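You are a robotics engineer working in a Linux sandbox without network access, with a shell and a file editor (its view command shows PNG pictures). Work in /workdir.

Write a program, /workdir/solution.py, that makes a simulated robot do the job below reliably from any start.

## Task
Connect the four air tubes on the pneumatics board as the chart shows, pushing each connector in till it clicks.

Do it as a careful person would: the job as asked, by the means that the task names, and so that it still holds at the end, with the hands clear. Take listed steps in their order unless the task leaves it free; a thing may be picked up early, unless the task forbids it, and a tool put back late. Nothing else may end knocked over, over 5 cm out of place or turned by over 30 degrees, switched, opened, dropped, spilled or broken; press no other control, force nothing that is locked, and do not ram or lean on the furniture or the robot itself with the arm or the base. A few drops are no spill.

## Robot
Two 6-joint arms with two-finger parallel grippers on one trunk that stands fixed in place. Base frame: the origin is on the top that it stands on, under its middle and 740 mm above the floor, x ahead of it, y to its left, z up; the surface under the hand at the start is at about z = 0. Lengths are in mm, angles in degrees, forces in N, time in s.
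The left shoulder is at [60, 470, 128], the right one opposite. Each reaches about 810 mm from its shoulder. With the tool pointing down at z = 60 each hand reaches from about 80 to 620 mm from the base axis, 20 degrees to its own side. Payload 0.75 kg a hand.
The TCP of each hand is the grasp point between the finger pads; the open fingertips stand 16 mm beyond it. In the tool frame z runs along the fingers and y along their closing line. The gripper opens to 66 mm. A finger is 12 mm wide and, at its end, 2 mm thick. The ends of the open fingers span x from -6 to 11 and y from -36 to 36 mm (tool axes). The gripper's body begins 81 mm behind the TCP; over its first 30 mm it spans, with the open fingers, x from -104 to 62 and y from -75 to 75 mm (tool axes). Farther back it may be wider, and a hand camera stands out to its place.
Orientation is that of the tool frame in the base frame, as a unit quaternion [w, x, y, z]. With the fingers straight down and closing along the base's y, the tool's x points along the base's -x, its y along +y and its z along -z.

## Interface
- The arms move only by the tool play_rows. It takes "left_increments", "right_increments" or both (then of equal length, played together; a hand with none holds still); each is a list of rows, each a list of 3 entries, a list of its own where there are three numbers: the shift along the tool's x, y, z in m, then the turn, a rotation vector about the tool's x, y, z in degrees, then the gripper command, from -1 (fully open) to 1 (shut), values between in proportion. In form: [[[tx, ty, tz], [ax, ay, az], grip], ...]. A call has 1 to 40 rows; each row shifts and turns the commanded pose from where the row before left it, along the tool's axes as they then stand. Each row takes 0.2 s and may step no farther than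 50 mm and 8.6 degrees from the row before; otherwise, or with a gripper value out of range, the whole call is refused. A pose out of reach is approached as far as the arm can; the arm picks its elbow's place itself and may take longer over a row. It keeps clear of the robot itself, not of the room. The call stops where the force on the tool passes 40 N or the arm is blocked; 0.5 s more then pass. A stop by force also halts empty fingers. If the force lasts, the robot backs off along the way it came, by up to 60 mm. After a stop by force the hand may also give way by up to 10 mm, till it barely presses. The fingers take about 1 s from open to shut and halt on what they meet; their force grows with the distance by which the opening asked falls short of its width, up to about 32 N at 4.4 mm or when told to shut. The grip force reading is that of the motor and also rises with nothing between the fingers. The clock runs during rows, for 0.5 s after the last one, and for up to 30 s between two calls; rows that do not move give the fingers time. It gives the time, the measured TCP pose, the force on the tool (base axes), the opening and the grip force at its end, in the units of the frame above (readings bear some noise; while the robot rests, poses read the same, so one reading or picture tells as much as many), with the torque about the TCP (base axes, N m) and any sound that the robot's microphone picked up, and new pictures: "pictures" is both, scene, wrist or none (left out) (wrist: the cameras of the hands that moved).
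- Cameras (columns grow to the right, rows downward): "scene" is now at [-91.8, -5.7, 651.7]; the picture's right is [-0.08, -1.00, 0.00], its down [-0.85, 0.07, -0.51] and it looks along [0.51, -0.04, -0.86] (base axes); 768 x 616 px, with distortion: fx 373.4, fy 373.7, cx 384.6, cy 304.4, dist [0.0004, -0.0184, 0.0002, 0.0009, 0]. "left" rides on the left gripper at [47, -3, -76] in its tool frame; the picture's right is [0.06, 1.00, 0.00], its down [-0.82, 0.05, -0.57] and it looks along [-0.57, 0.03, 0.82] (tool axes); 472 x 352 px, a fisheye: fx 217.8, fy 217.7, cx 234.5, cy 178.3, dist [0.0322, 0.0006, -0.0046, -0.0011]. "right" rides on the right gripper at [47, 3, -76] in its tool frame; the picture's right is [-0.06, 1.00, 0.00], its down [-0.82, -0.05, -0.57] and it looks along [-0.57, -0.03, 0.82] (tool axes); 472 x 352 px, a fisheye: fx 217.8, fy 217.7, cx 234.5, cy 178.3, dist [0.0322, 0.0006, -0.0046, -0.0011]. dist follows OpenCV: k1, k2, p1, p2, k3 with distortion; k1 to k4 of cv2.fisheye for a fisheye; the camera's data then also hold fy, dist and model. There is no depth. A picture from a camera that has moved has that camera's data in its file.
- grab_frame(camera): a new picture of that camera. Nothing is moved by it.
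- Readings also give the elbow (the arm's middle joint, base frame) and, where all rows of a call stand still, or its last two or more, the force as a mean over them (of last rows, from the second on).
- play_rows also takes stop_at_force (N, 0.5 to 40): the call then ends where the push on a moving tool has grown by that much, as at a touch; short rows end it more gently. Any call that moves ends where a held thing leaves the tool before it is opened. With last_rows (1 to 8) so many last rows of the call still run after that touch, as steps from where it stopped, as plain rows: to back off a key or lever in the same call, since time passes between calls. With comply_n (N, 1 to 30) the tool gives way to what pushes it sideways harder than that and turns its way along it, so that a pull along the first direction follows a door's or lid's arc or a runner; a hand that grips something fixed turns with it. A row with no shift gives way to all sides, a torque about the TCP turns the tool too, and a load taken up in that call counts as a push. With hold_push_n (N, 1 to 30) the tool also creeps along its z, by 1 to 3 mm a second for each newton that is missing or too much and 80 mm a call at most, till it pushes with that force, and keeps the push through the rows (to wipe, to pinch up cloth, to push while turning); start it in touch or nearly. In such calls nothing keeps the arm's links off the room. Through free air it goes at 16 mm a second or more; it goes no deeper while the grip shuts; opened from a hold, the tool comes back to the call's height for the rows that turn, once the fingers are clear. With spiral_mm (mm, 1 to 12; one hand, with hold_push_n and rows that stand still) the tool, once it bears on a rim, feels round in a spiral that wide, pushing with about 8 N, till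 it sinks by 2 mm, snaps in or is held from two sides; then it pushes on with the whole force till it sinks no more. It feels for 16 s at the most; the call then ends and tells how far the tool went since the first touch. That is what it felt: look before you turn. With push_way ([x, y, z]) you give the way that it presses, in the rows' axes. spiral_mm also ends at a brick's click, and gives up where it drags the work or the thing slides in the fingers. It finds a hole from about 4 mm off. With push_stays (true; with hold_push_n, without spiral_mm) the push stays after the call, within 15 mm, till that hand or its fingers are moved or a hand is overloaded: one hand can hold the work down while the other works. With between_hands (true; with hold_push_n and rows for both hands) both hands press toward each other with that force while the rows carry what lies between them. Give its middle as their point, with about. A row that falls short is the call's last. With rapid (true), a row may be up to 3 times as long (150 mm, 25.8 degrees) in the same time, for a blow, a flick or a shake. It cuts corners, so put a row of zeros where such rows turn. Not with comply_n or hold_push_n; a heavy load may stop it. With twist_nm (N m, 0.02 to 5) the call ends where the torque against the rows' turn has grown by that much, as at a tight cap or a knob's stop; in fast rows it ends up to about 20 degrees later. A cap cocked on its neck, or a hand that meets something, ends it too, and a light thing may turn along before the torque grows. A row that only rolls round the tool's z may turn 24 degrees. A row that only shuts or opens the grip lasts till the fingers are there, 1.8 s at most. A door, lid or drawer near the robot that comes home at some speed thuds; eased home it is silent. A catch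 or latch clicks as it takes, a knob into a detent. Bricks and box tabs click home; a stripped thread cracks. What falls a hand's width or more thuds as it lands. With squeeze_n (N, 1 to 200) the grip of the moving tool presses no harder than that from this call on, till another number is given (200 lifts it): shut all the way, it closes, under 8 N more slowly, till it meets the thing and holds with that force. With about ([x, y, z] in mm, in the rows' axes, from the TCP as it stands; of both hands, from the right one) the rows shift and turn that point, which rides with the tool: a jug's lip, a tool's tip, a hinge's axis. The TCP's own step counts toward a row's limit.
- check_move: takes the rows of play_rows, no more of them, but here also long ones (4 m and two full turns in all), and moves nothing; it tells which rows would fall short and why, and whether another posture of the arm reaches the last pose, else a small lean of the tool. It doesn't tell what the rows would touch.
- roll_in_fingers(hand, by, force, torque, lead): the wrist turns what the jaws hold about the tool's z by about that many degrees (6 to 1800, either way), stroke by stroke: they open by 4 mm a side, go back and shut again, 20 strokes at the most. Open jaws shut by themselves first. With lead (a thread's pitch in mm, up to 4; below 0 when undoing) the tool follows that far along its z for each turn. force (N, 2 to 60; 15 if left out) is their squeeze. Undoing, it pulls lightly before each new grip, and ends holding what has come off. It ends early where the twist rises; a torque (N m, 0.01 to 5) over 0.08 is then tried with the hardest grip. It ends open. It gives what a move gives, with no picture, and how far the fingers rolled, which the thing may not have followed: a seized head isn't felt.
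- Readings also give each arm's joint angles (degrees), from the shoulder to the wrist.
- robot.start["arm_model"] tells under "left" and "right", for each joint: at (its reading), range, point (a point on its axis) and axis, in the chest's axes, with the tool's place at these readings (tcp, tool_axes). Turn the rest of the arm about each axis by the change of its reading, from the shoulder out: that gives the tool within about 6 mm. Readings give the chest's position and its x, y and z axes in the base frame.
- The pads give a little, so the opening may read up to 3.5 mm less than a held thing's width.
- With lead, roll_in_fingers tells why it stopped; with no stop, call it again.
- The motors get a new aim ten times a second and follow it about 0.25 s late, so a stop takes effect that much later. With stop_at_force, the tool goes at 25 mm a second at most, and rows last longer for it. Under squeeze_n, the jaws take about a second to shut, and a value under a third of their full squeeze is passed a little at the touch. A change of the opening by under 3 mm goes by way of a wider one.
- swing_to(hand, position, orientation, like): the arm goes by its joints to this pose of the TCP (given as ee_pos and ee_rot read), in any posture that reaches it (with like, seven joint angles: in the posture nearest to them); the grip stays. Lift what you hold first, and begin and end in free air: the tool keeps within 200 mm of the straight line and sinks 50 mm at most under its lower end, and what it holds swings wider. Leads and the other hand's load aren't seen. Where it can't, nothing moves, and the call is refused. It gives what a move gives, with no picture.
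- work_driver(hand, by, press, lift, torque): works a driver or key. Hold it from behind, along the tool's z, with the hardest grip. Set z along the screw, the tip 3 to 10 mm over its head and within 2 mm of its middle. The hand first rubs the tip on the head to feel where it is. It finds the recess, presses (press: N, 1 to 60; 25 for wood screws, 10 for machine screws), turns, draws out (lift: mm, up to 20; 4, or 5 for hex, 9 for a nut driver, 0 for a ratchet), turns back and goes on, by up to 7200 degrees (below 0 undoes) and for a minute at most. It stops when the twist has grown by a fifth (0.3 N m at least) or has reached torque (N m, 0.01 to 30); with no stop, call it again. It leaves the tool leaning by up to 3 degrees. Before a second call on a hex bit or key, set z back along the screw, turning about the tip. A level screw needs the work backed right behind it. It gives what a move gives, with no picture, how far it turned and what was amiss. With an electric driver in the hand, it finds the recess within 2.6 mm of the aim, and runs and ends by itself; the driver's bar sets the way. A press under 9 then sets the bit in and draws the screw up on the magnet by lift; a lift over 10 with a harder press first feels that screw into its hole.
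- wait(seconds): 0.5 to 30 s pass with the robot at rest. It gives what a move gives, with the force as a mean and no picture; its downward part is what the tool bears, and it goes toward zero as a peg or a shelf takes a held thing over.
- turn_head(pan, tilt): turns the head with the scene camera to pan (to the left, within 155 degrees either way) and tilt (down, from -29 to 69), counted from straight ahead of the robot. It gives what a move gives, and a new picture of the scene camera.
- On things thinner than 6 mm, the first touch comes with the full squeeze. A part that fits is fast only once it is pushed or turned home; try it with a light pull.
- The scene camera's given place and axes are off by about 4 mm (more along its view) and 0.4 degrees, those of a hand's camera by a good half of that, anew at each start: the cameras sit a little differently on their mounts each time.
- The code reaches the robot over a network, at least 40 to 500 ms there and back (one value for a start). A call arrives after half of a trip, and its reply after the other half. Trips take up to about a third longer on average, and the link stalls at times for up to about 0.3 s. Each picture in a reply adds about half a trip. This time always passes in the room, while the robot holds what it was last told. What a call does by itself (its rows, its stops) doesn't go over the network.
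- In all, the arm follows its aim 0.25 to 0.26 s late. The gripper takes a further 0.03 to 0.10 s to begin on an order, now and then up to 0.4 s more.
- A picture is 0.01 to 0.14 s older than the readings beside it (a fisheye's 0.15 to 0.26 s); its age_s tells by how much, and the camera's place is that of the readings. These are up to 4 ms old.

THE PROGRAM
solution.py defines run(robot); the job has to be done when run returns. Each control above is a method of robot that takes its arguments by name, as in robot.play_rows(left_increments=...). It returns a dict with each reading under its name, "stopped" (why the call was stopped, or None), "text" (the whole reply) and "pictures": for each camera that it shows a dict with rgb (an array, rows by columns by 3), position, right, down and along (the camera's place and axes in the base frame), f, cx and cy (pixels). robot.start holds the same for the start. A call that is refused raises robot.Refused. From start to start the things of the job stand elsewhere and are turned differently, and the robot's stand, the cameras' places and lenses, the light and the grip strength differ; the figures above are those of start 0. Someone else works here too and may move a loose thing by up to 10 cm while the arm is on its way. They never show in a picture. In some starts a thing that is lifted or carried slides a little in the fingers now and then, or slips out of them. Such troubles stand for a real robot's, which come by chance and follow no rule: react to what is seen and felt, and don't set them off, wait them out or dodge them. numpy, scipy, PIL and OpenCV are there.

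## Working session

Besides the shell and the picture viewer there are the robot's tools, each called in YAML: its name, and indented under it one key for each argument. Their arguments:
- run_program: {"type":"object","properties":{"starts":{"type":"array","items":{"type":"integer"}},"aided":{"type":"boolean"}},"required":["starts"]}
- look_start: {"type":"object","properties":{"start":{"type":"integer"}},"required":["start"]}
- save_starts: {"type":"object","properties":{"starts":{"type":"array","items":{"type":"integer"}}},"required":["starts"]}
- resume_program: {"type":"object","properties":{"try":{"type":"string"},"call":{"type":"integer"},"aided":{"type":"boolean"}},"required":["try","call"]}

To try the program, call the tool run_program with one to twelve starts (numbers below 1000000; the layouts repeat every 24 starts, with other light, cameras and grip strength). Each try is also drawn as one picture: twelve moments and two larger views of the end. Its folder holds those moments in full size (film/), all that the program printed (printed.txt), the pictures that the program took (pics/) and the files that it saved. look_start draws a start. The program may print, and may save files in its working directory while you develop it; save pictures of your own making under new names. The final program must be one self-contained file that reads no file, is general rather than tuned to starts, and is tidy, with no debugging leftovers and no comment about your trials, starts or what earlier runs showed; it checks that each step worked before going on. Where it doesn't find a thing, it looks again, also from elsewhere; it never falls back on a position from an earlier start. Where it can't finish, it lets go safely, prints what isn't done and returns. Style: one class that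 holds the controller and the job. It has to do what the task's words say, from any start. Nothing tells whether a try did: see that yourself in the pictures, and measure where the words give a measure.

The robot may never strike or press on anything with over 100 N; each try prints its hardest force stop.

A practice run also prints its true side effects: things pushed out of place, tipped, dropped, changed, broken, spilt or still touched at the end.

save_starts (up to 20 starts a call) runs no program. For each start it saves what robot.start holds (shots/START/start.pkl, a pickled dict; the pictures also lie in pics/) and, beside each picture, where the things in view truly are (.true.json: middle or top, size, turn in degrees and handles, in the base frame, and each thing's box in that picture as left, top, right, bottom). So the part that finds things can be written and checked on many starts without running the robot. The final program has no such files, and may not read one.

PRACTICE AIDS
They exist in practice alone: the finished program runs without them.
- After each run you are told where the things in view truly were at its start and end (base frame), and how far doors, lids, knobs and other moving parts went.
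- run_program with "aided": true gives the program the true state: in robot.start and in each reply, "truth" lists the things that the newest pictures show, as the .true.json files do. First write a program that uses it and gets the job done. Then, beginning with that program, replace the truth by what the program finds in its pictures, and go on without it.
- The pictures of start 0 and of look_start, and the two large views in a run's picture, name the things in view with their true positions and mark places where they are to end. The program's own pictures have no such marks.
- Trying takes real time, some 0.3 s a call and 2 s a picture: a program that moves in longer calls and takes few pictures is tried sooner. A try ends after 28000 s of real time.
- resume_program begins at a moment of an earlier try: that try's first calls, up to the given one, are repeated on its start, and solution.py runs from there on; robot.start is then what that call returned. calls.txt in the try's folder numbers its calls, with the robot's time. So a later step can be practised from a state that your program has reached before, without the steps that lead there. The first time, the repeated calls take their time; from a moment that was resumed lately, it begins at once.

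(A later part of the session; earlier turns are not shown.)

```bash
        self.learn(lambda state: self.tip(self.true_pose(hand, joints, state))
                   - self.on_board([SEAT_DEPTH, PORTS[port], PORT_HEIGHT], state), 2.0)
        self.let_go(hand)

    def back_out(self, hand):
        """Draws the held connector's tip straight back, clear of the ports."""
        for _ in range(6):
            place, axes = self.pose(hand)
            if self.from_board(self.tip((place, axes)))[0] < -12.0:
                return
            self.move(hand, (place - 12.0 * self.inward(), axes), step=5.0, free=False)

    # ------------------------------------------------------------------ the job

    def survey(self):
        """Finds the board and reads the chart, turning the head if need be."""
        pan, tilt = self.reply["head pan, tilt"]
        for left, down in [(0, 0), (0, -10), (-15, -5), (12, -5), (0, -20)]:
            if left or down:
                self.reply = self.robot.turn_head(pan=pan + left, tilt=tilt + down)
            view = self.look("scene")
            if self.find_board(view) and self.read_chart(view):
                return True
        return False

    def calibrate(self, hand):
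        """Shows the ports to a hand camera from several sides, to learn the errors of that arm."""
        sightings = []
        for x, y, z, yaw, tilt in LOOKOUTS[hand]:
            pose = self.on_board([x, y, z]), attitude(self.state[2] + yaw, tilt)
            if self.strain(hand, *pose) < np.inf:
                self.move(hand, pose, pictures="wrist")
                sightings.append((self.look(hand), self.read_joints(hand)))
        self.learn_mount(hand, [view for view, _ in sightings])
        for view, joints in sorted(sightings, key=lambda sighting: -len(self.ring_spots(sighting[0]))):
            if self.sight_rail(hand, view, joints):
                self.calibrated.add(hand)
        self.park(hand)

    def park(self, hand):
        self.move(hand, self.true_pose(hand, inverse(hand, *self.home[hand]), self.state), step=40.0)

    def recover(self, hand, view):
        """Lays down or lets go of whatever the hand has, and parks it."""
        if self.holds(hand):
            try:
                self.back_out(hand)
                self.lay_down(hand, self.free_spot(hand, view, self.pose(hand)[0]))
            except Setback as setback:
                self.note(str(setback))
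        self.let_go(hand)
        self.park(hand)

    def step(self):
        """Looks at the table and takes one connector a step further."""
        view = self.look("scene")
        plan = self.plan(view)
        if plan is None:
            self.note("no loose connector is seen within reach")
            self.reply = self.robot.wait(seconds=1.0)
            return
        connector, hand, tilt, port = plan
        try:
            self.pick(hand, connector, tilt)
            if port is None:
                self.lay_down(hand, self.free_spot(hand, view, self.on_board([-100.0, 0.0, 0.0]) * [1, 0, 0]))
                self.note(f"{connector['colour']} connector laid down for the other hand")
            else:
                self.plug(hand, port)
                self.note(f"{connector['colour']} connector clicked into port {port}")
            self.park(hand)
        except Setback as setback:
            self.note(str(setback))
            self.troubles.append(connector)
            self.recover(hand, view)

    def run(self):
        if not self.survey():
            print("Not done: the board or its chart was not found, so no tube is connected.")
            return
        for hand in HANDS:
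            self.calibrate(hand)
        for _ in range(16):
            if len(self.plugged) < len(PORTS):
                self.step()
        missing = [f"{colour} at {port}" for port, colour in self.wiring.items() if port not in self.plugged]
        print("Not done: " + ", ".join(missing) if missing else "All four tubes are connected.")


def run(robot):
    TubeJob(robot).run()
E
python - <<'E'
p='/workdir/src/a_head.py'; s=open(p).read()
s=s.replace('''# Where a hand stands to''','''# Where the tip is aimed, from the middle of the ring, at one attempt after the other.
SEARCH = np.array([[0, 0, 0], [0, 0, 0], [0, 0, 0], [0, 0, 2], [0, 0, -2], [0, 2, 0], [0, -2, 0], [0, 0, 0]], float)
# Where a hand stands to''')
open(p,'w').write(s)
E
cat > dev/dbg.py <<'E'


import pickle, time, traceback
np.set_printoptions(suppress=True, linewidth=200, precision=1)
class Dbg(TubeJob):
    def __init__(s, robot):
        s.out = open('out.txt', 'w', buffering=1); s.rec = []; s.truth = robot.start.get('truth'); s.calls = 0
        super().__init__(robot)
    def log(s, *a): print('%6.1f' % s.reply['t'], *a, file=s.out)
    def note(s, text): s.log('NOTE', text); super().note(text)
    def snap(s): return {k: pickle.loads(pickle.dumps(v)) for k, v in s.__dict__.items() if k not in ('robot', 'out', 'rec', 'reply', 'truth')}
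    def play(s, hand, rows, pictures='none'):
        try: super().play(hand, rows, pictures)
        finally:
            if s.reply.get('truth'): s.truth = s.reply['truth']
            if s.reply.get('heard'): s.log('   heard', s.reply['heard'])
    def look(s, camera):
        v = super().look(camera)
        import inspect; tag = inspect.stack()[1].function
        s.rec.append(dict(tag=tag, camera=camera, reply={k: x for k, x in s.reply.items() if k != 'text'}, snap=s.snap()))
        return v
    def conn(s, colour, near):
        T = s.truth or []; T = T['things'] if isinstance(T, dict) else T
        T = [t for t in T if t['name'] == colour + ' connector']
        if not T: return ''
        t = min(T, key=lambda t: np.linalg.norm(np.array(t['centre']) - near)); return 'TRUE %s y%d t%d' % (t['centre'], wrap(t['yaw'] + 90), t['tilt'])
    def sight_rail(s, hand, view, joints):
        n = super().sight_rail(hand, view, joints); s.log('rail', hand, n, len(s.ring_spots(view)), s.state[:3], *s.arm_errors(hand, s.state)); return n
    def learn_mount(s, hand, views):
        m = s.mount[hand][0].copy(); super().learn_mount(hand, views); s.log('mount', hand, s.mount[hand][0] - m)
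    def plan(s, view):
        p = super().plan(view)
        if p: s.log('#%d PLAN' % (len(s.rec) - 1), p[0]['colour'], p[0]['centre'], 'yaw %d sc %.2f cov %.2f' % (p[0]['yaw'], p[0]['score'], p[0]['covered']), p[1:])
        return p
    def look_again(s, hand, c, view):
        r = super().look_again(hand, c, view); s.log(' #%d again' % (len(s.rec) - 1), c['centre'][:2], '->', r['centre'][:2], 'yaw %d->%d sc %.2f cov %.2f' % (c['yaw'], r['yaw'], r['score'], r['covered']), s.conn(c['colour'], c['centre'])); return r
    def touch_down(s, hand, place, axes):
        super().touch_down(hand, place, axes); s.log('  touch', s.pose(hand)[0] - place)
    def fit_body(s, *a):
        r = super().fit_body(*a); s.lastfit = r; return r
    def fit_held(s, hand, view):
        h = s.held
        try: super().fit_held(hand, view)
        finally:
            c, a = s.held_at(s.pose(hand))
            s.log(' #%d held' % (len(s.rec) - 1), h['centre'], '->', s.held['centre'], 'tilt %.0f->%.0f sc %.2f w %.1f' % (h['tilt'], s.held['tilt'], s.lastfit[1], s.width(hand)), c + 4 * a, 'y%d t%d' % (np.degrees(np.arctan2(a[1], a[0])), 90 - np.degrees(np.arcsin(a[2]))), s.conn(h['colour'], c))
    def fit_ring(s, hand, view, mouth, reach):
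        r = super().fit_ring(hand, view, mouth, reach); s.log(' #%d ring' % (len(s.rec) - 1), r - mouth, 'tip-ring', s.tip(s.pose(hand)) - r); return r
    def depth(s, hand, mouth):
        d = super().depth(hand, mouth); s.trace.append(s.tip(s.pose(hand)) - mouth); return d
    def tr(s): return ' '.join('%.1f/%.1f/%.1f' % tuple(t) for t in s.trace)
    def feed(s, hand, mouth, roll):
        s.trace = []; r = super().feed(hand, mouth, roll); s.trace = s.trace[-6:]; s.log('  feed roll', roll, s.tr()); return r
    def push(s, *a):
        s.trace = []; r = super().push(*a); s.log('  push', r, ' '.join('%.1f' % t[0] for t in s.trace), s.trace[-1]); return r
    def withstands_pull(s, *a):
        s.trace = []; r = super().withstands_pull(*a); s.log('  pull', r, s.tr()); return r
    def step(s):
        pickle.dump(s.rec, open('rec.pkl', 'wb')); super().step()


def run(robot):
    job = Dbg(robot)
    try: job.run()
    except Exception: traceback.print_exc(file=job.out); raise
    finally: pickle.dump(job.rec, open('rec.pkl', 'wb'))
E
cat > mk.sh <<'E'
#!/bin/bash
cd /workdir; cat src/a_head.py src/b_core.py src/c_job.py "$@" > solution.py; python -c "import ast;ast.parse(open('solution.py').read())"; wc -l solution.py
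E
chmod +x mk.sh; ./mk.sh dev/dbg.py
sed -i "s#open('src/b_core.py').read(); exec#open('src/b_core.py').read()+open('src/c_job.py').read(); exec#" dev/t1.py
python dev/t1.py
cat > dev/t4.py <<'E'
import sys; sys.path.insert(0,'dev')
from t1 import *
for s in range(24):
    r=Rob(); r.start=pickle.load(open(f'shots/{s}/start.pkl','rb')); j=TubeJob(r); j.survey(); j.calibrated={'left','right'}
    L=[ '%.1f'%j.strain(h,j.on_board([x,y,z]),attitude(yaw,t)) for h in HANDS for x,y,z,yaw,t in LOOKOUTS[h]]
    v=j.look('scene'); o=[]; t0=time.time()
    for c,p,cost in j.choices(v):
        b=min((j.table_cost(h,j.grip_of(t),c['centre'],c['yaw'])+j.plug_cost(h,j.grip_of(t),p)[0],h[0],t,j.plug_cost(h,j.grip_of(t),p)[1]) for h in HANDS for t in TILTS)
        o.append('%s:%.1f+%.1f%s%d/%d'%(p,cost,*b))
    print(s,' '.join(L),'|',' '.join(o),'%.1fs'%(time.time()-t0))
E
python dev/t4.py
```

```text
1087 solution.py
0 True ylylbububardbard 0.5 0.1 0.5  | yel 0.97 0.97 | blu 0.98 0.98 | red 0.99 0.97 | bla 0.98 0.96 0.65(496,88) 0.53(472,-105)
1 True ylylbububardbard 0.5 0.1 0.3  | yel 0.97 0.97 | blu 0.98 0.97 | red 0.96 0.93 | bla 0.91 0.90
2 True ylylbububardbard 0.5 0.1 0.6  | yel 0.97 0.97 | blu 0.99 0.98 | red 1.00 0.99 | bla 0.93 0.91
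3 True ylylbububardbard 0.5 0.1 0.4  | yel 0.95 0.93 | blu 0.99 0.98 | red 1.00 0.99 | bla 0.99 0.98 0.59(344,-79)
4 True ylylbububardbard 0.5 0.1 0.4  | yel 0.96 0.95 | blu 0.97 0.97 | red 0.99 0.98 | bla 0.97 0.97 0.84(387,74) 0.72(400,74)
5 True ylylbububardbard 0.5 0.1 0.6  | yel 0.98 0.96 | blu 0.99 0.99 | red 0.99 0.99 | bla 0.96 0.93
6 True ylylbububardbard 0.5 0.1 0.3  | yel 0.95 0.94 | blu 0.93 0.92 | red 0.97 0.97 | bla 0.97 0.97 0.84(310,139)
7 True ylylbububardbard 0.5 0.1 0.4  | yel 0.97 0.96 | blu 0.99 0.98 | red 0.99 0.99 | bla 0.98 0.98
8 True ylylbububardbard 0.5 0.1 0.4  | yel 0.96 0.96 | blu 0.98 0.98 | red 0.99 0.99 | bla 0.98 0.96 0.65(316,121) 0.51(327,119)
9 True ylylbububardbard 0.5 0.1 0.3  | yel 0.95 0.94 | blu 0.97 0.96 | red 0.98 0.92 | bla 0.99 0.97
10 True ylylbububardbard 0.5 0.1 0.6  | yel 0.97 0.97 | blu 0.98 0.98 | red 0.98 0.96 | bla 0.96 0.79 0.57(305,83)
11 True ylylbububardbard 0.5 0.1 0.4  | yel 0.97 0.97 | blu 0.98 0.98 | red 0.98 0.97 | bla 0.97 0.95 0.56(368,-64)
12 True ylylbububardbard 0.5 0.1 0.5  | yel 0.96 0.96 | blu 0.99 0.99 | red 0.99 0.96 0.60(33,167) | bla 0.99 0.98 0.59(235,28) 0.57(289,133)
13 True ylylbububardbard 0.5 0.1 0.5  | yel 0.95 0.95 0.60(102,24) | blu 0.96 0.96 | red 0.87 0.80 | bla 0.98 0.95
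14 True ylylbububardbard 0.5 0.1 0.6  | yel 0.95 0.89 | blu 0.97 0.92 | red 0.98 0.97 | bla 0.95 0.91
15 True ylylbububardbard 0.5 0.1 0.3  | yel 0.96 0.96 | blu 0.98 0.97 | red 0.91 0.84 | bla 0.98 0.96
16 True ylylbububardbard 0.4 0.1 0.4  | yel 0.97 0.96 | blu 1.00 0.99 | red 0.99 0.99 | bla 0.98 0.95
17 True ylylbububardbard 0.4 0.0 0.5  | yel 0.96 0.96 | blu 0.98 0.96 | red 1.00 0.96 | bla 0.95 0.95 0.62(348,144) 0.57(157,54)
18 True ylylbububardbard 0.4 0.0 0.5  | yel 0.95 0.95 | blu 0.98 0.97 | red 0.99 0.99 | bla 0.97 0.76 0.58(383,152) 0.54(71,30)
19 True ylylbububardbard 0.4 0.0 0.3  | yel 0.94 0.94 | blu 0.97 0.85 | red 0.85 0.81 | bla 0.99 0.96
20 True ylylbububardbard 0.4 0.0 0.3  | yel 0.96 0.95 | blu 0.98 0.98 | red 0.99 0.99 | bla 0.97 0.97
21 True ylylbububardbard 0.4 0.0 0.3  | yel 0.97 0.97 | blu 0.99 0.99 | red 0.99 0.99 | bla 0.96 0.95 0.70(156,35)
22 True ylylbububardbard 0.4 0.0 0.4  | yel 0.97 0.95 | blu 0.97 0.97 | red 0.97 0.88 | bla 1.00 0.99 0.55(296,101)
23 True ylylbububardbard 0.4 0.0 0.3  | yel 0.95 0.93 | blu 0.99 0.99 | red 0.99 0.98 | bla 0.98 0.96 0.56(319,-79)
192 [-1.56 -0.77  0.6 ] [5.48 4.7  1.27] [14.8  14.03  4.82]
0 0.1 0.1 0.1 0.4 1.0 0.1 0.5 | P1:4.5+1.0r30/10 G:2.0+2.5r30/20 P2:4.5+0.9l30/-10 1:2.0+0.7r30/0 B:2.0+0.8r30/-10 2:4.5+0.4r30/0 4:2.0+1.6r30/0 A:2.0+2.3r30/0 A:6.2+infl6/-30 A:7.0+infl6/-30 0.7s
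1 0.1 0.1 0.1 0.4 1.0 0.1 0.5 | G:2.0+2.4r30/20 P1:4.5+1.0r30/10 P2:4.5+2.2l30/-10 1:2.0+2.5l30/-20 B:2.0+0.7r30/-10 2:4.5+0.5r30/0 A:4.5+0.6r30/0 4:2.0+0.4r30/0 0.7s
2 0.1 0.1 0.1 1.2 inf 0.1 0.3 | G:2.0+1.8r30/20 P1:4.5+1.0r30/10 P2:4.5+1.0l30/-10 1:2.0+2.0l30/-20 B:2.0+1.1r14/0 2:4.5+0.4r30/0 A:2.0+1.6r22/0 4:2.0+1.4r22/0 0.8s
3 0.4 0.6 0.3 0.0 0.1 0.1 0.3 | G:2.0+2.6r38/20 P1:4.5+1.3r38/10 P2:4.5+2.0r38/0 1:2.0+1.2r30/0 2:4.5+0.5r30/0 B:2.0+1.8r22/0 A:2.0+1.1r14/10 4:2.0+0.7r30/0 A:6.5+infl6/-30 0.6s
4 0.1 0.1 0.0 1.1 inf 0.1 0.3 | P1:4.5+0.7r30/10 G:2.0+1.8r30/20 1:2.0+1.2r30/0 P2:4.5+0.7l30/-10 2:4.5+1.9r30/0 B:2.0+1.4r30/-20 A:2.0+1.4r14/10 4:2.0+0.7r30/0 A:5.1+infl6/-30 A:6.4+infl6/-30 0.7s
5 0.1 0.1 0.1 0.3 0.5 0.1 0.4 | G:2.0+3.1r38/20 P1:4.5+1.2r30/10 1:2.0+3.0r38/0 P2:4.5+1.1l30/-10 2:4.5+0.6r30/0 B:2.0+0.6r30/-10 A:4.2+1.2r14/10 4:2.0+0.8r30/0 0.7s
6 0.1 0.2 0.1 0.3 0.4 0.1 0.4 | P1:4.5+1.0r30/10 G:2.0+2.5r30/20 P2:4.5+1.0l30/-10 1:2.0+0.5r30/0 2:4.5+0.4r30/0 B:2.0+0.5r30/-10 4:2.0+0.3r30/0 A:2.7+1.4r38/0 A:5.9+infl6/-30 0.7s
7 0.1 0.1 0.1 0.3 0.8 0.1 0.5 | P1:4.5+2.2r38/10 G:2.0+3.5r38/20 P2:4.5+0.8l30/-10 1:2.0+0.8r30/0 2:4.5+0.4r30/0 B:2.0+0.6r30/-10 4:2.0+0.6r30/0 A:2.0+2.3r6/10 0.5s
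8 0.1 0.2 0.1 0.2 0.4 0.1 0.4 | P1:4.5+0.8r30/10 G:2.0+2.3r30/20 1:2.0+1.0r30/0 P2:4.5+1.0l30/-10 2:4.5+0.4r30/0 B:2.0+0.7r22/0 A:2.9+1.4r14/10 4:2.0+0.8r30/0 A:8.8+infl6/-30 A:9.5+infl6/-30 0.7s
9 0.1 0.2 0.1 0.3 0.5 0.1 0.4 | G:2.0+2.8r30/20 P1:4.5+1.6r30/10 P2:4.4+1.0l30/-10 1:2.0+0.4r30/0 2:4.5+0.3r30/0 B:2.0+0.6r30/-10 A:4.5+1.2r14/10 4:2.0+1.2r22/0 0.5s
10 0.3 0.5 0.2 0.1 0.1 0.1 0.1 | G:2.0+1.9r30/20 P1:4.5+1.5r22/10 P2:2.0+0.4r30/0 1:2.0+0.3r30/0 2:4.5+1.7r38/0 B:2.0+0.7r30/-10 4:2.0+0.6r30/0 A:4.8+0.8r30/0 A:9.2+infl6/-30 A:9.6+infl6/-30 0.9s
11 0.1 0.1 0.1 0.3 0.6 0.1 0.4 | P1:4.5+1.1r30/10 G:2.0+2.4r30/20 1:2.0+0.6r30/0 P2:3.5+1.0l30/-10 B:2.0+1.3r30/-10 2:4.5+1.9r38/0 4:2.0+0.5r30/0 A:2.0+0.9r30/0 A:6.7+infl6/-30 0.7s
12 0.1 0.1 0.1 0.3 0.7 0.1 0.5 | G:2.0+2.6r30/20 P1:4.5+0.9r30/10 1:2.0+0.7r30/0 P2:3.7+1.0l30/-10 B:2.0+0.6r30/-10 2:4.5+0.3r30/0 2:9.7+0.7r30/0 4:2.0+2.2r14/0 A:3.4+2.3r6/10 4:7.0+0.3r30/0 A:8.0+infl6/-30 0.7s
13 0.1 0.2 0.1 0.2 0.3 0.1 0.4 | G:2.0+3.1r38/20 P1:4.5+1.7r38/10 G:7.7+2.2r30/20 1:2.0+0.9r30/0 P2:4.5+1.2l30/-10 B:2.0+0.9r30/-10 2:5.3+0.5r30/0 A:3.5+1.0r30/0 4:2.0+0.3r30/0 A:10.4+infl6/-30 0.8s
14 0.1 0.1 0.1 0.3 0.5 0.1 0.4 | G:2.0+3.1r30/20 P1:4.5+1.6r22/10 1:2.0+0.8r30/0 P2:4.5+1.5l30/-10 2:4.5+0.4r30/0 B:2.0+0.5r30/-10 4:2.0+1.5r38/0 A:2.5+0.7r30/0 0.7s
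15 0.1 0.1 0.1 0.5 1.5 0.1 0.5 | G:2.0+3.1r30/20 P1:4.5+1.8r30/10 1:2.0+0.4r30/0 P2:4.3+0.8r30/0 B:2.0+1.2r30/-10 2:4.6+0.8r30/0 A:4.5+1.3r14/10 4:2.0+1.6r22/0 0.5s
16 0.1 0.1 0.1 0.3 0.6 0.1 0.4 | G:2.0+2.2r30/20 P1:4.5+0.7r30/10 P2:4.2+0.9l30/-10 1:2.0+0.7r30/0 B:2.0+0.6r30/-10 2:4.5+0.3r30/0 A:2.0+0.5r30/0 4:2.0+1.4r38/0 0.6s
17 0.1 0.1 0.1 0.4 0.8 0.1 0.4 | G:2.0+3.0r38/20 P1:4.5+1.9r38/10 1:2.0+1.5r30/0 P2:4.5+1.0l30/-10 B:2.0+0.6r30/-10 2:4.5+0.3r30/0 4:2.0+0.5r30/0 A:4.5+0.5r30/0 A:8.8+infl6/-30 A:9.7+1.6r6/10 0.7s
18 0.1 0.1 0.1 0.3 0.8 0.1 0.5 | G:2.0+3.0r38/20 P1:4.5+1.4r38/10 P2:4.5+0.9r30/10 1:2.0+0.4r30/0 2:4.5+0.3r30/0 B:2.0+0.6r30/-10 A:2.0+0.4r30/0 4:3.3+0.3r30/0 A:6.7+infl6/-30 4:7.8+0.3r30/0 0.8s
19 0.4 0.6 0.3 0.0 0.1 0.1 0.2 | P1:4.5+0.8r30/10 G:2.0+1.6r30/20 P2:4.5+infl6/-30 1:2.0+infl6/-30 B:2.0+0.6r30/-10 2:4.8+1.1r30/0 4:2.0+1.2r22/0 A:3.4+1.1r14/10 0.5s
20 0.3 0.5 0.3 0.1 0.1 0.1 0.3 | G:2.0+1.8r30/20 P1:4.5+0.8r30/10 P2:3.3+0.6r30/0 1:2.0+0.3r30/0 2:4.5+0.4r30/0 B:2.0+0.7r22/0 4:2.0+1.3r22/0 A:3.8+1.1r14/10 0.6s
21 0.1 0.2 0.1 0.8 0.7 0.1 0.1 | P1:4.5+0.6r30/10 G:2.0+1.2r30/20 P2:4.5+0.4r30/0 1:2.0+0.3r30/0 2:4.5+0.3r30/0 B:2.0+0.7r30/-10 4:2.0+0.4r30/0 A:3.3+1.5r6/10 4:6.7+1.0r38/0 0.7s
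22 0.1 0.1 0.0 1.3 inf 0.1 0.3 | P1:4.5+1.2r22/10 G:2.0+2.0r30/20 1:2.0+2.1l30/-20 P2:4.5+2.7l22/0 2:4.5+0.5r30/0 B:2.0+1.2r22/10 A:2.0+infl6/-30 4:2.0+4.2r6/0 A:9.0+infl6/-30 0.7s
23 0.1 0.1 0.1 0.3 0.6 0.1 0.6 | G:2.0+3.7r38/20 P1:4.5+1.6r38/10 P2:2.0+0.8r30/10 1:2.0+0.3r30/0 B:2.0+1.5r30/-10 2:4.5+infl6/-30 4:2.0+1.5r22/0 A:4.5+1.2r14/10 A:9.4+infl6/-30 0.8s
```

run_program:
  starts: [0,5]
  aided: true

```text
start 0: the program ran to its end; ended at 858 s after 610 calls; force stops 1, the hardest at 40 N; side effects: none; picture: runs/013_start0/film.png
truly, at the start (base frame, mm): yellow air tube middle [196.0, -210.0, 3.0]; yellow connector middle [296.0, -172.0, 7.0], turned -84.0 degrees; yellow connector middle [302.0, -226.0, 7.0], turned -85.0 degrees; blue air tube middle [252.0, 51.0, 3.0]; blue connector middle [349.0, 95.0, 7.0], turned -80.0 degrees; blue connector middle [358.0, 42.0, 7.0], turned -80.0 degrees; black air tube middle [294.0, -242.0, 3.0]; black connector middle [371.0, -168.0, 7.0], turned -61.0 degrees; black connector middle [397.0, -216.0, 7.0], turned -61.0 degrees; red air tube middle [242.0, -85.0, 3.0]; red connector middle [327.0, -21.0, 7.0], turned -68.0 degrees; red connector middle [348.0, -71.0, 7.0], turned -68.0 degrees; exhaust silencer middle [420.0, 334.0, 32.0], turned -90.0 degrees; valve terminal leaflet middle [587.0, 570.0, 133.0], turned -90.0 degrees; solenoid coil middle [341.0, 352.0, 14.0], turned -90.0 degrees; exhaust silencer middle [420.0, 282.0, 32.0], turned -90.0 degrees
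truly, at the end (base frame, mm): yellow air tube middle [322.0, 26.0, 23.0]; yellow connector middle [415.0, 105.0, 42.0], turned -89.0 degrees; yellow connector middle [406.0, 24.0, 7.0], turned -58.0 degrees; blue air tube middle [251.0, 51.0, 3.0]; blue connector middle [349.0, 95.0, 7.0], turned -80.0 degrees; blue connector middle [357.0, 42.0, 7.0], turned -80.0 degrees; black air tube middle [307.0, -150.0, 19.0]; black connector middle [272.0, 21.0, 13.0], turned 11.0 degrees; black connector middle [412.0, -280.0, 42.0], turned -90.0 degrees; red air tube middle [237.0, -87.0, 3.0]; red connector middle [318.0, -26.0, 7.0], turned -73.0 degrees; red connector middle [347.0, -71.0, 7.0], turned -68.0 degrees; exhaust silencer middle [420.0, 334.0, 32.0], turned -90.0 degrees; valve terminal leaflet middle [587.0, 570.0, 133.0], turned -90.0 degrees; solenoid coil middle [341.0, 352.0, 14.0], turned -90.0 degrees; exhaust silencer middle [420.0, 282.0, 32.0], turned -90.0 degrees
[  63.8 s] the fingers did not get round the connector
[ 108.4 s] the fingers did not get round the connector
[ 157.9 s] the port is not seen
[ 239.5 s] the port is not seen
[ 312.0 s] black connector clicked into port A
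[ 353.2 s] the port is not seen
[ 415.3 s] the port is not seen
[ 481.2 s] the fingers did not get round the connector
[ 509.5 s] the right arm stopped: stopped in row 15 (right hand): the force on the tool passed its limit at 40 N (the readings are from after the stop); the commanded pose is now the measured one
[ 541.2 s] the black connector is not where it was seen
[ 554.4 s] the black connector is not where it was seen
[ 685.5 s] yellow connector clicked into port G
[ 694.3 s] the black connector is not where it was seen
[ 743.3 s] the fingers did not get round the connector
[ 756.2 s] the black connector is not where it was seen
[ 827.4 s] the right arm stopped: stopped in row 3 (right hand): the arm was blocked; the commanded pose is now the measured one
Not done: yellow at P1, blue at P2, blue at 1, black at 4, red at 2, red at B

start 5: the program ran to its end; ended at 951 s after 827 calls; force stops 0; side effects: none; picture: runs/013_start5/film.png
truly, at the start (base frame, mm): yellow air tube middle [282.0, -159.0, 3.0]; yellow connector middle [382.0, -198.0, 7.0], turned -126.0 degrees; yellow connector middle [350.0, -241.0, 7.0], turned -126.0 degrees; blue air tube middle [263.0, 111.0, 3.0]; blue connector middle [369.0, 121.0, 7.0], turned -99.0 degrees; blue connector middle [360.0, 67.0, 7.0], turned -99.0 degrees; black air tube middle [275.0, -341.0, 3.0]; black connector middle [378.0, -311.0, 7.0], turned -88.0 degrees; black connector middle [379.0, -365.0, 7.0], turned -88.0 degrees; red air tube middle [275.0, -24.0, 3.0]; red connector middle [370.0, 24.0, 7.0], turned -78.0 degrees; red connector middle [382.0, -29.0, 7.0], turned -78.0 degrees; exhaust silencer middle [420.0, 334.0, 32.0], turned -90.0 degrees; valve terminal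 leaflet middle [587.0, 570.0, 133.0], turned -90.0 degrees; solenoid coil middle [341.0, 352.0, 14.0], turned -90.0 degrees; exhaust silencer middle [420.0, 282.0, 32.0], turned -90.0 degrees
truly, at the end (base frame, mm): yellow air tube middle [324.0, 80.0, 30.0]; yellow connector middle [414.0, 105.0, 42.0], turned 88.0 degrees; yellow connector middle [414.0, 25.0, 42.0], turned -90.0 degrees; blue air tube middle [315.0, -66.0, 22.0]; blue connector middle [415.0, -20.0, 42.0], turned -90.0 degrees; blue connector middle [415.0, -110.0, 42.0], turned -91.0 degrees; black air tube middle [316.0, -223.0, 17.0]; black connector middle [414.0, -155.0, 42.0], turned -90.0 degrees; black connector middle [315.0, -170.0, 9.0], turned 5.0 degrees; red air tube middle [322.0, -276.0, 37.0]; red connector middle [414.0, -200.0, 42.0], turned -90.0 degrees; red connector middle [414.0, -380.0, 42.0], turned -91.0 degrees; exhaust silencer middle [420.0, 334.0, 32.0], turned -90.0 degrees; valve terminal leaflet middle [587.0, 570.0, 133.0], turned -90.0 degrees; solenoid coil middle [341.0, 352.0, 14.0], turned -90.0 degrees; exhaust silencer middle [420.0, 282.0, 32.0], turned -90.0 degrees
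[ 166.5 s] the port is not seen
[ 254.6 s] black connector clicked into port 4
[ 416.5 s] the connector did not go into port A
[ 467.0 s] the port is not seen
[ 550.2 s] black connector clicked into port A
[ 599.4 s] red connector clicked into port B
[ 652.3 s] red connector clicked into port 2
[ 711.5 s] blue connector clicked into port 1
[ 768.3 s] blue connector clicked into port P2
[ 783.5 s] the right hand lost sight of the yellow connector
[ 869.2 s] yellow connector clicked into port P1
[ 947.5 s] yellow connector clicked into port G
All four tubes are connected.
```

```bash
cd /workdir; cut -c1-230 runs/013_start0/out.txt | head -90
```

```text
   8.7 mount left [-4.4 -1.6  1.6]
   8.7 rail left 6 7 [418.5 108.7   0. ] [ 0.2  0.  -0.1 -1.6  0.3 -3.6] [-2.2 -0.3 -0. ]
   8.7 rail left 5 7 [419.2 108.    0.1] [ 0.5  0.1  0.  -2.6  0.5 -2.8] [-3.3 -0.1  0.7]
   8.7 rail left 4 6 [419.5 108.4   0.1] [ 0.6  0.1  0.  -3.1  0.5 -2.5] [-1.1  0.   1. ]
  21.7 mount right [-4.4  0.   0.4]
  21.7 rail right 7 7 [418.3 107.7   0.1] [-0.3  0.3  0.  -1.1  0.8  1.4] [-1.5  0.4  0.7]
  21.7 rail right 6 6 [417.4 106.3   0. ] [-0.1  0.2 -0.  -1.   1.4  1.6] [-1.7  1.1  1.1]
  21.7 rail right 4 6 [417.4 106.3  -0. ] [-0.1  0.1  0.  -1.   1.5  1.7] [-1.5  1.5  1.3]
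  21.7 rail right 2 2 [417.3 105.8  -0. ] [ 0.  -0.1  0.2 -1.2  1.5  1.9] [-1.5  1.4  2.2]
  25.3 #8 PLAN blue [349.2  42.2   6.5] yaw 10 sc 0.99 cov 0.00 ('right', 30.0, '1')
  32.9  #10 again [349.   42.2] -> [348.1  41.5] yaw 10->9 sc 0.90 cov 0.03 TRUE [358.0, 42.0, 7.0] y10 t90
  38.2   touch [0.2 3.1 7.6]
  39.5  #11 again [348.1  41.5] -> [339.3  41.5] yaw 9->8 sc 0.74 cov 0.14 TRUE [358.0, 42.0, 7.0] y10 t90
  42.9  #12 again [339.3  41.5] -> [345.9  41.6] yaw 8->8 sc 0.85 cov 0.05 TRUE [358.0, 42.0, 7.0] y10 t90
  52.1   touch [ 0.2  0.2 -6.4]
  53.4  #13 again [345.9  41.6] -> [351.8  41.9] yaw 8->9 sc 0.88 cov 0.04 TRUE [358.0, 42.0, 7.0] y10 t90
  56.5  #14 again [351.8  41.9] -> [346.8  41.3] yaw 9->9 sc 0.86 cov 0.04 TRUE [358.0, 42.0, 7.0] y10 t90
  60.7   touch [-1.5  2.6  9.3]
  62.0  #15 again [346.8  41.3] -> [334.8  39.1] yaw 9->9 sc 0.63 cov 0.14 TRUE [358.0, 42.0, 7.0] y10 t90
  63.8 NOTE the fingers did not get round the connector
  71.7 #16 PLAN red [339.3 -71.4   6.5] yaw 21 sc 1.00 cov 0.00 ('right', 30.0, 'B')
  78.2  #18 again [339.7 -71.4] -> [336.5 -72.5] yaw 22->22 sc 0.90 cov 0.06 TRUE [348.0, -71.0, 7.0] y22 t90
  83.3   touch [-1.2  2.8  6.9]
  84.6  #19 again [336.5 -72.5] -> [327.2 -75.9] yaw 22->22 sc 0.70 cov 0.14 TRUE [348.0, -71.0, 7.0] y22 t90
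  87.9  #20 again [327.2 -75.9] -> [334.5 -73. ] yaw 22->23 sc 0.86 cov 0.09 TRUE [348.0, -71.0, 7.0] y22 t90
  95.6   touch [ 1.9  0.4 -6.3]
  96.9  #21 again [334.5 -73. ] -> [341.  -70.8] yaw 23->22 sc 0.87 cov 0.04 TRUE [348.0, -71.0, 7.0] y22 t90
 100.0  #22 again [341.  -70.8] -> [336.3 -73.5] yaw 22->22 sc 0.88 cov 0.08 TRUE [348.0, -71.0, 7.0] y22 t90
 105.2   touch [-0.3  2.6  8.2]
 106.5  #23 again [336.3 -73.5] -> [325.7 -76.4] yaw 22->21 sc 0.69 cov 0.14 TRUE [348.0, -71.0, 7.0] y22 t90
 108.4 NOTE the fingers did not get round the connector
 115.5 #24 PLAN black [ 362.9 -168.6    6.5] yaw 29 sc 0.98 cov 0.00 ('right', 30.0, '4')
 121.8  #26 again [ 363.9 -171.6] -> [ 360.4 -172. ] yaw 27->27 sc 0.70 cov 0.00 TRUE [371.0, -168.0, 7.0] y29 t90
 129.3   touch [-1.2  0.6 -5.2]
 130.6  #27 again [ 360.4 -172. ] -> [ 362.3 -169.4] yaw 27->27 sc 0.53 cov 0.01 TRUE [371.0, -168.0, 7.0] y29 t90
 134.3  #28 held [-3.1  0.  15.5] -> [-2.1  0.  15.2] tilt 30->28 sc 0.64 w 11.9 [ 363.4 -167.6   74.9] y28 t88 TRUE [367.0, -169.0, 78.0] y28 t89
 138.4  #29 ring [ 0.  -0.2 -3.8] tip-ring [-35.9   1.9   3.6]
 138.4  #29 held [-2.1  0.  15.2] -> [-2.6  0.1 15.2] tilt 28->28 sc 0.69 w 11.9 [ 366.9 -152.1   42.2] y0 t89 TRUE [371.0, -153.0, 46.0] y1 t88
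 140.5  #30 ring [ 0.  -0.5  0.5] tip-ring [-14.3   0.4  -0.6]
 153.8   feed roll 0.0 -1.0/0.1/-0.2 -0.6/-0.0/-0.3 0.3/0.1/-0.3 1.4/-0.1/-0.4 2.9/0.1/-0.3 3.8/0.2/-0.4
 157.9   push False 3.8 4.2 4.8 6.0 6.3 [ 6.3 -0.2 -0.4]
 157.9 NOTE the port is not seen
 172.2   touch [ 1.7  1.5 -4.9]
 183.5 #32 PLAN black [ 394.5 -214.1    6.5] yaw 4 sc 0.94 cov 0.00 ('right', 38.0, 'A')
 189.8  #34 again [ 395.4 -216.5] -> [ 389.8 -216.5] yaw 0->3 sc 0.66 cov 0.00 TRUE [404.0, -217.0, 6.0] y7 t90
 195.7   touch [1.6 1.9 2.9]
 197.0  #35 again [ 389.8 -216.5] -> [ 381.3 -216.4] yaw 3->5 sc 0.56 cov 0.00 TRUE [404.0, -217.0, 6.0] y7 t90
 200.3  #36 again [ 381.3 -216.4] -> [ 387.3 -216.7] yaw 5->3 sc 0.63 cov 0.00 TRUE [404.0, -217.0, 6.0] y7 t90
 207.8   touch [-0.8  2.8 -5.2]
 209.1  #37 again [ 387.3 -216.7] -> [ 390.9 -216.3] yaw 3->5 sc 0.52 cov 0.00 TRUE [404.0, -217.0, 6.0] y7 t90
 213.0  #38 held [-1.6  0.  16.1] -> [-1.1 -0.1 15.7] tilt 38->35 sc 0.51 w 11.6 [ 392.4 -209.6   75.3] y4 t88 TRUE [400.0, -211.0, 78.0] y5 t94
 217.1  #39 ring [-0.  1. -3.] tip-ring [-35.   -1.1   3.6]
 217.1  #39 held [-1.1 -0.1 15.7] -> [-0.6 -0.1 15.5] tilt 35->33 sc 0.62 w 11.6 [ 367.  -279.    42.6] y0 t87 TRUE [376.0, -281.0, 46.0] y0 t93
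 219.2  #40 ring [ 0.  -0.7  0.2] tip-ring [-16.    1.6   0.5]
 236.0    heard snap
 236.0   feed roll 0.0 -0.2/0.2/-1.1 0.8/0.1/-1.2 1.0/0.1/-1.5 2.4/0.0/-1.3 3.0/0.1/-1.2 4.2/-0.1/-0.9
 239.5   push False 4.2 5.3 5.3 5.4 5.5 [ 5.5 -0.2 -0.6]
 239.5 NOTE the port is not seen
 244.2    heard pop
 254.6   touch [ 0.1  0.9 -3.6]
 265.5 #42 PLAN black [ 357.6 -269.5    6.5] yaw -8 sc 0.92 cov 0.02 ('right', 30.0, 'A')
 271.1  #44 again [ 359.3 -273.6] -> [ 355.4 -273.8] yaw -8->-9 sc 0.76 cov 0.00 TRUE [367.0, -275.0, 7.0] y-8 t90
 276.7   touch [-0.4  0.1 -3.5]
 277.9  #45 again [ 355.4 -273.8] -> [ 357.3 -273.8] yaw -9->-8 sc 0.60 cov 0.01 TRUE [367.0, -275.0, 7.0] y-8 t90
 282.1  #46 held [-2.   0.  14.8] -> [-1.6  0.  14.6] tilt 30->29 sc 0.65 w 11.3 [ 358.7 -274.3   77.7] y-8 t89 TRUE [364.0, -275.0, 79.0] y-9 t89
 285.8  #47 ring [ 0.  -0.5 -1.8] tip-ring [-35.2   0.4   2.6]
 285.8  #47 held [-1.6  0.  14.6] -> [-1.8  0.1 14.5] tilt 29->28 sc 0.68 w 11.3 [ 366.5 -279.2   43.1] y0 t89 TRUE [373.0, -280.0, 44.0] y0 t89
 287.9  #48 ring [ 0.  -0.5 -0.2] tip-ring [-14.7   1.2   0.2]
 300.2   feed roll 0.0 -2.6/0.2/0.5 -1.2/0.4/-0.0 0.5/0.2/0.2 1.6/0.4/-0.4 2.5/0.1/-0.3 3.9/0.3/-0.4
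 303.8    heard snap
 303.8   push True 3.9 4.1 4.9 6.0 7.2 [ 7.2  0.3 -0.5]
 306.5   pull True 7.6/0.4/-0.5 7.3/0.9/-1.0
 312.0 NOTE black connector clicked into port A
 314.1 #49 PLAN black [ 367.2 -140.8    6.5] yaw 14 sc 0.99 cov 0.01 ('right', 38.0, '4')
 320.1  #51 again [ 365.6 -142.2] -> [ 362.5 -143. ] yaw 10->10 sc 0.76 cov 0.00 TRUE [375.0, -142.0, 7.0] y13 t87
 325.6   touch [-0.5  0.5 -3.9]
 326.9  #52 again [ 362.5 -143. ] -> [ 366.3 -142.2] yaw 10->10 sc 0.76 cov 0.01 TRUE [375.0, -142.0, 7.0] y13 t87
 330.8  #53 held [-2.1  0.  16.4] -> [-0.8 -0.1 16.2] tilt 38->36 sc 0.66 w 11.5 [ 368.6 -143.4   75.1] y10 t87 TRUE [375.0, -145.0, 78.0] y11 t88
 334.6  #54 ring [-0.   0.2 -2. ] tip-ring [-36.4   0.9   1.1]
 334.6  #54 held [-0.8 -0.1 16.2] -> [-0.4 -0.  16. ] tilt 36->34 sc 0.66 w 11.5 [ 362.  -153.3   41.2] y0 t88 TRUE [369.0, -155.0, 45.0] y1 t85
 336.7  #55 ring [ 0.  -0.2  0.2] tip-ring [-15.8   0.3  -0.3]
 350.0   feed roll 0.0 -1.4/-0.2/-0.4 -0.4/0.0/-0.6 0.5/0.1/-0.3 1.0/0.2/-0.3 2.4/-0.1/-0.5 3.6/0.3/-0.7
 353.2   push False 3.6 3.7 4.0 4.2 [ 4.2 -0.1 -0.5]
 353.2 NOTE the port is not seen
 366.6   touch [-0.1 -0.3 -3.8]
 377.9 #57 PLAN black [ 351.5 -148.4    6.5] yaw 10 sc 0.97 cov 0.01 ('right', 30.0, '4')
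 384.0  #59 again [ 351.1 -150.1] -> [ 349.9 -150.7] yaw 6->6 sc 0.79 cov 0.00 TRUE [359.0, -150.0, 7.0] y10 t84
 389.3   touch [-1.6  1.9 -3.8]
 390.6  #60 again [ 349.9 -150.7] -> [ 351.1 -150.6] yaw 6->6 sc 0.54 cov 0.00 TRUE [359.0, -150.0, 7.0] y10 t84
 394.4  #61 held [-2.1  0.  14.9] -> [-1.8 -0.  14.8] tilt 30->29 sc 0.65 w 11.0 [ 353.2 -150.2   74.8] y7 t89 TRUE [357.0, -151.0, 77.0] y9 t84
```

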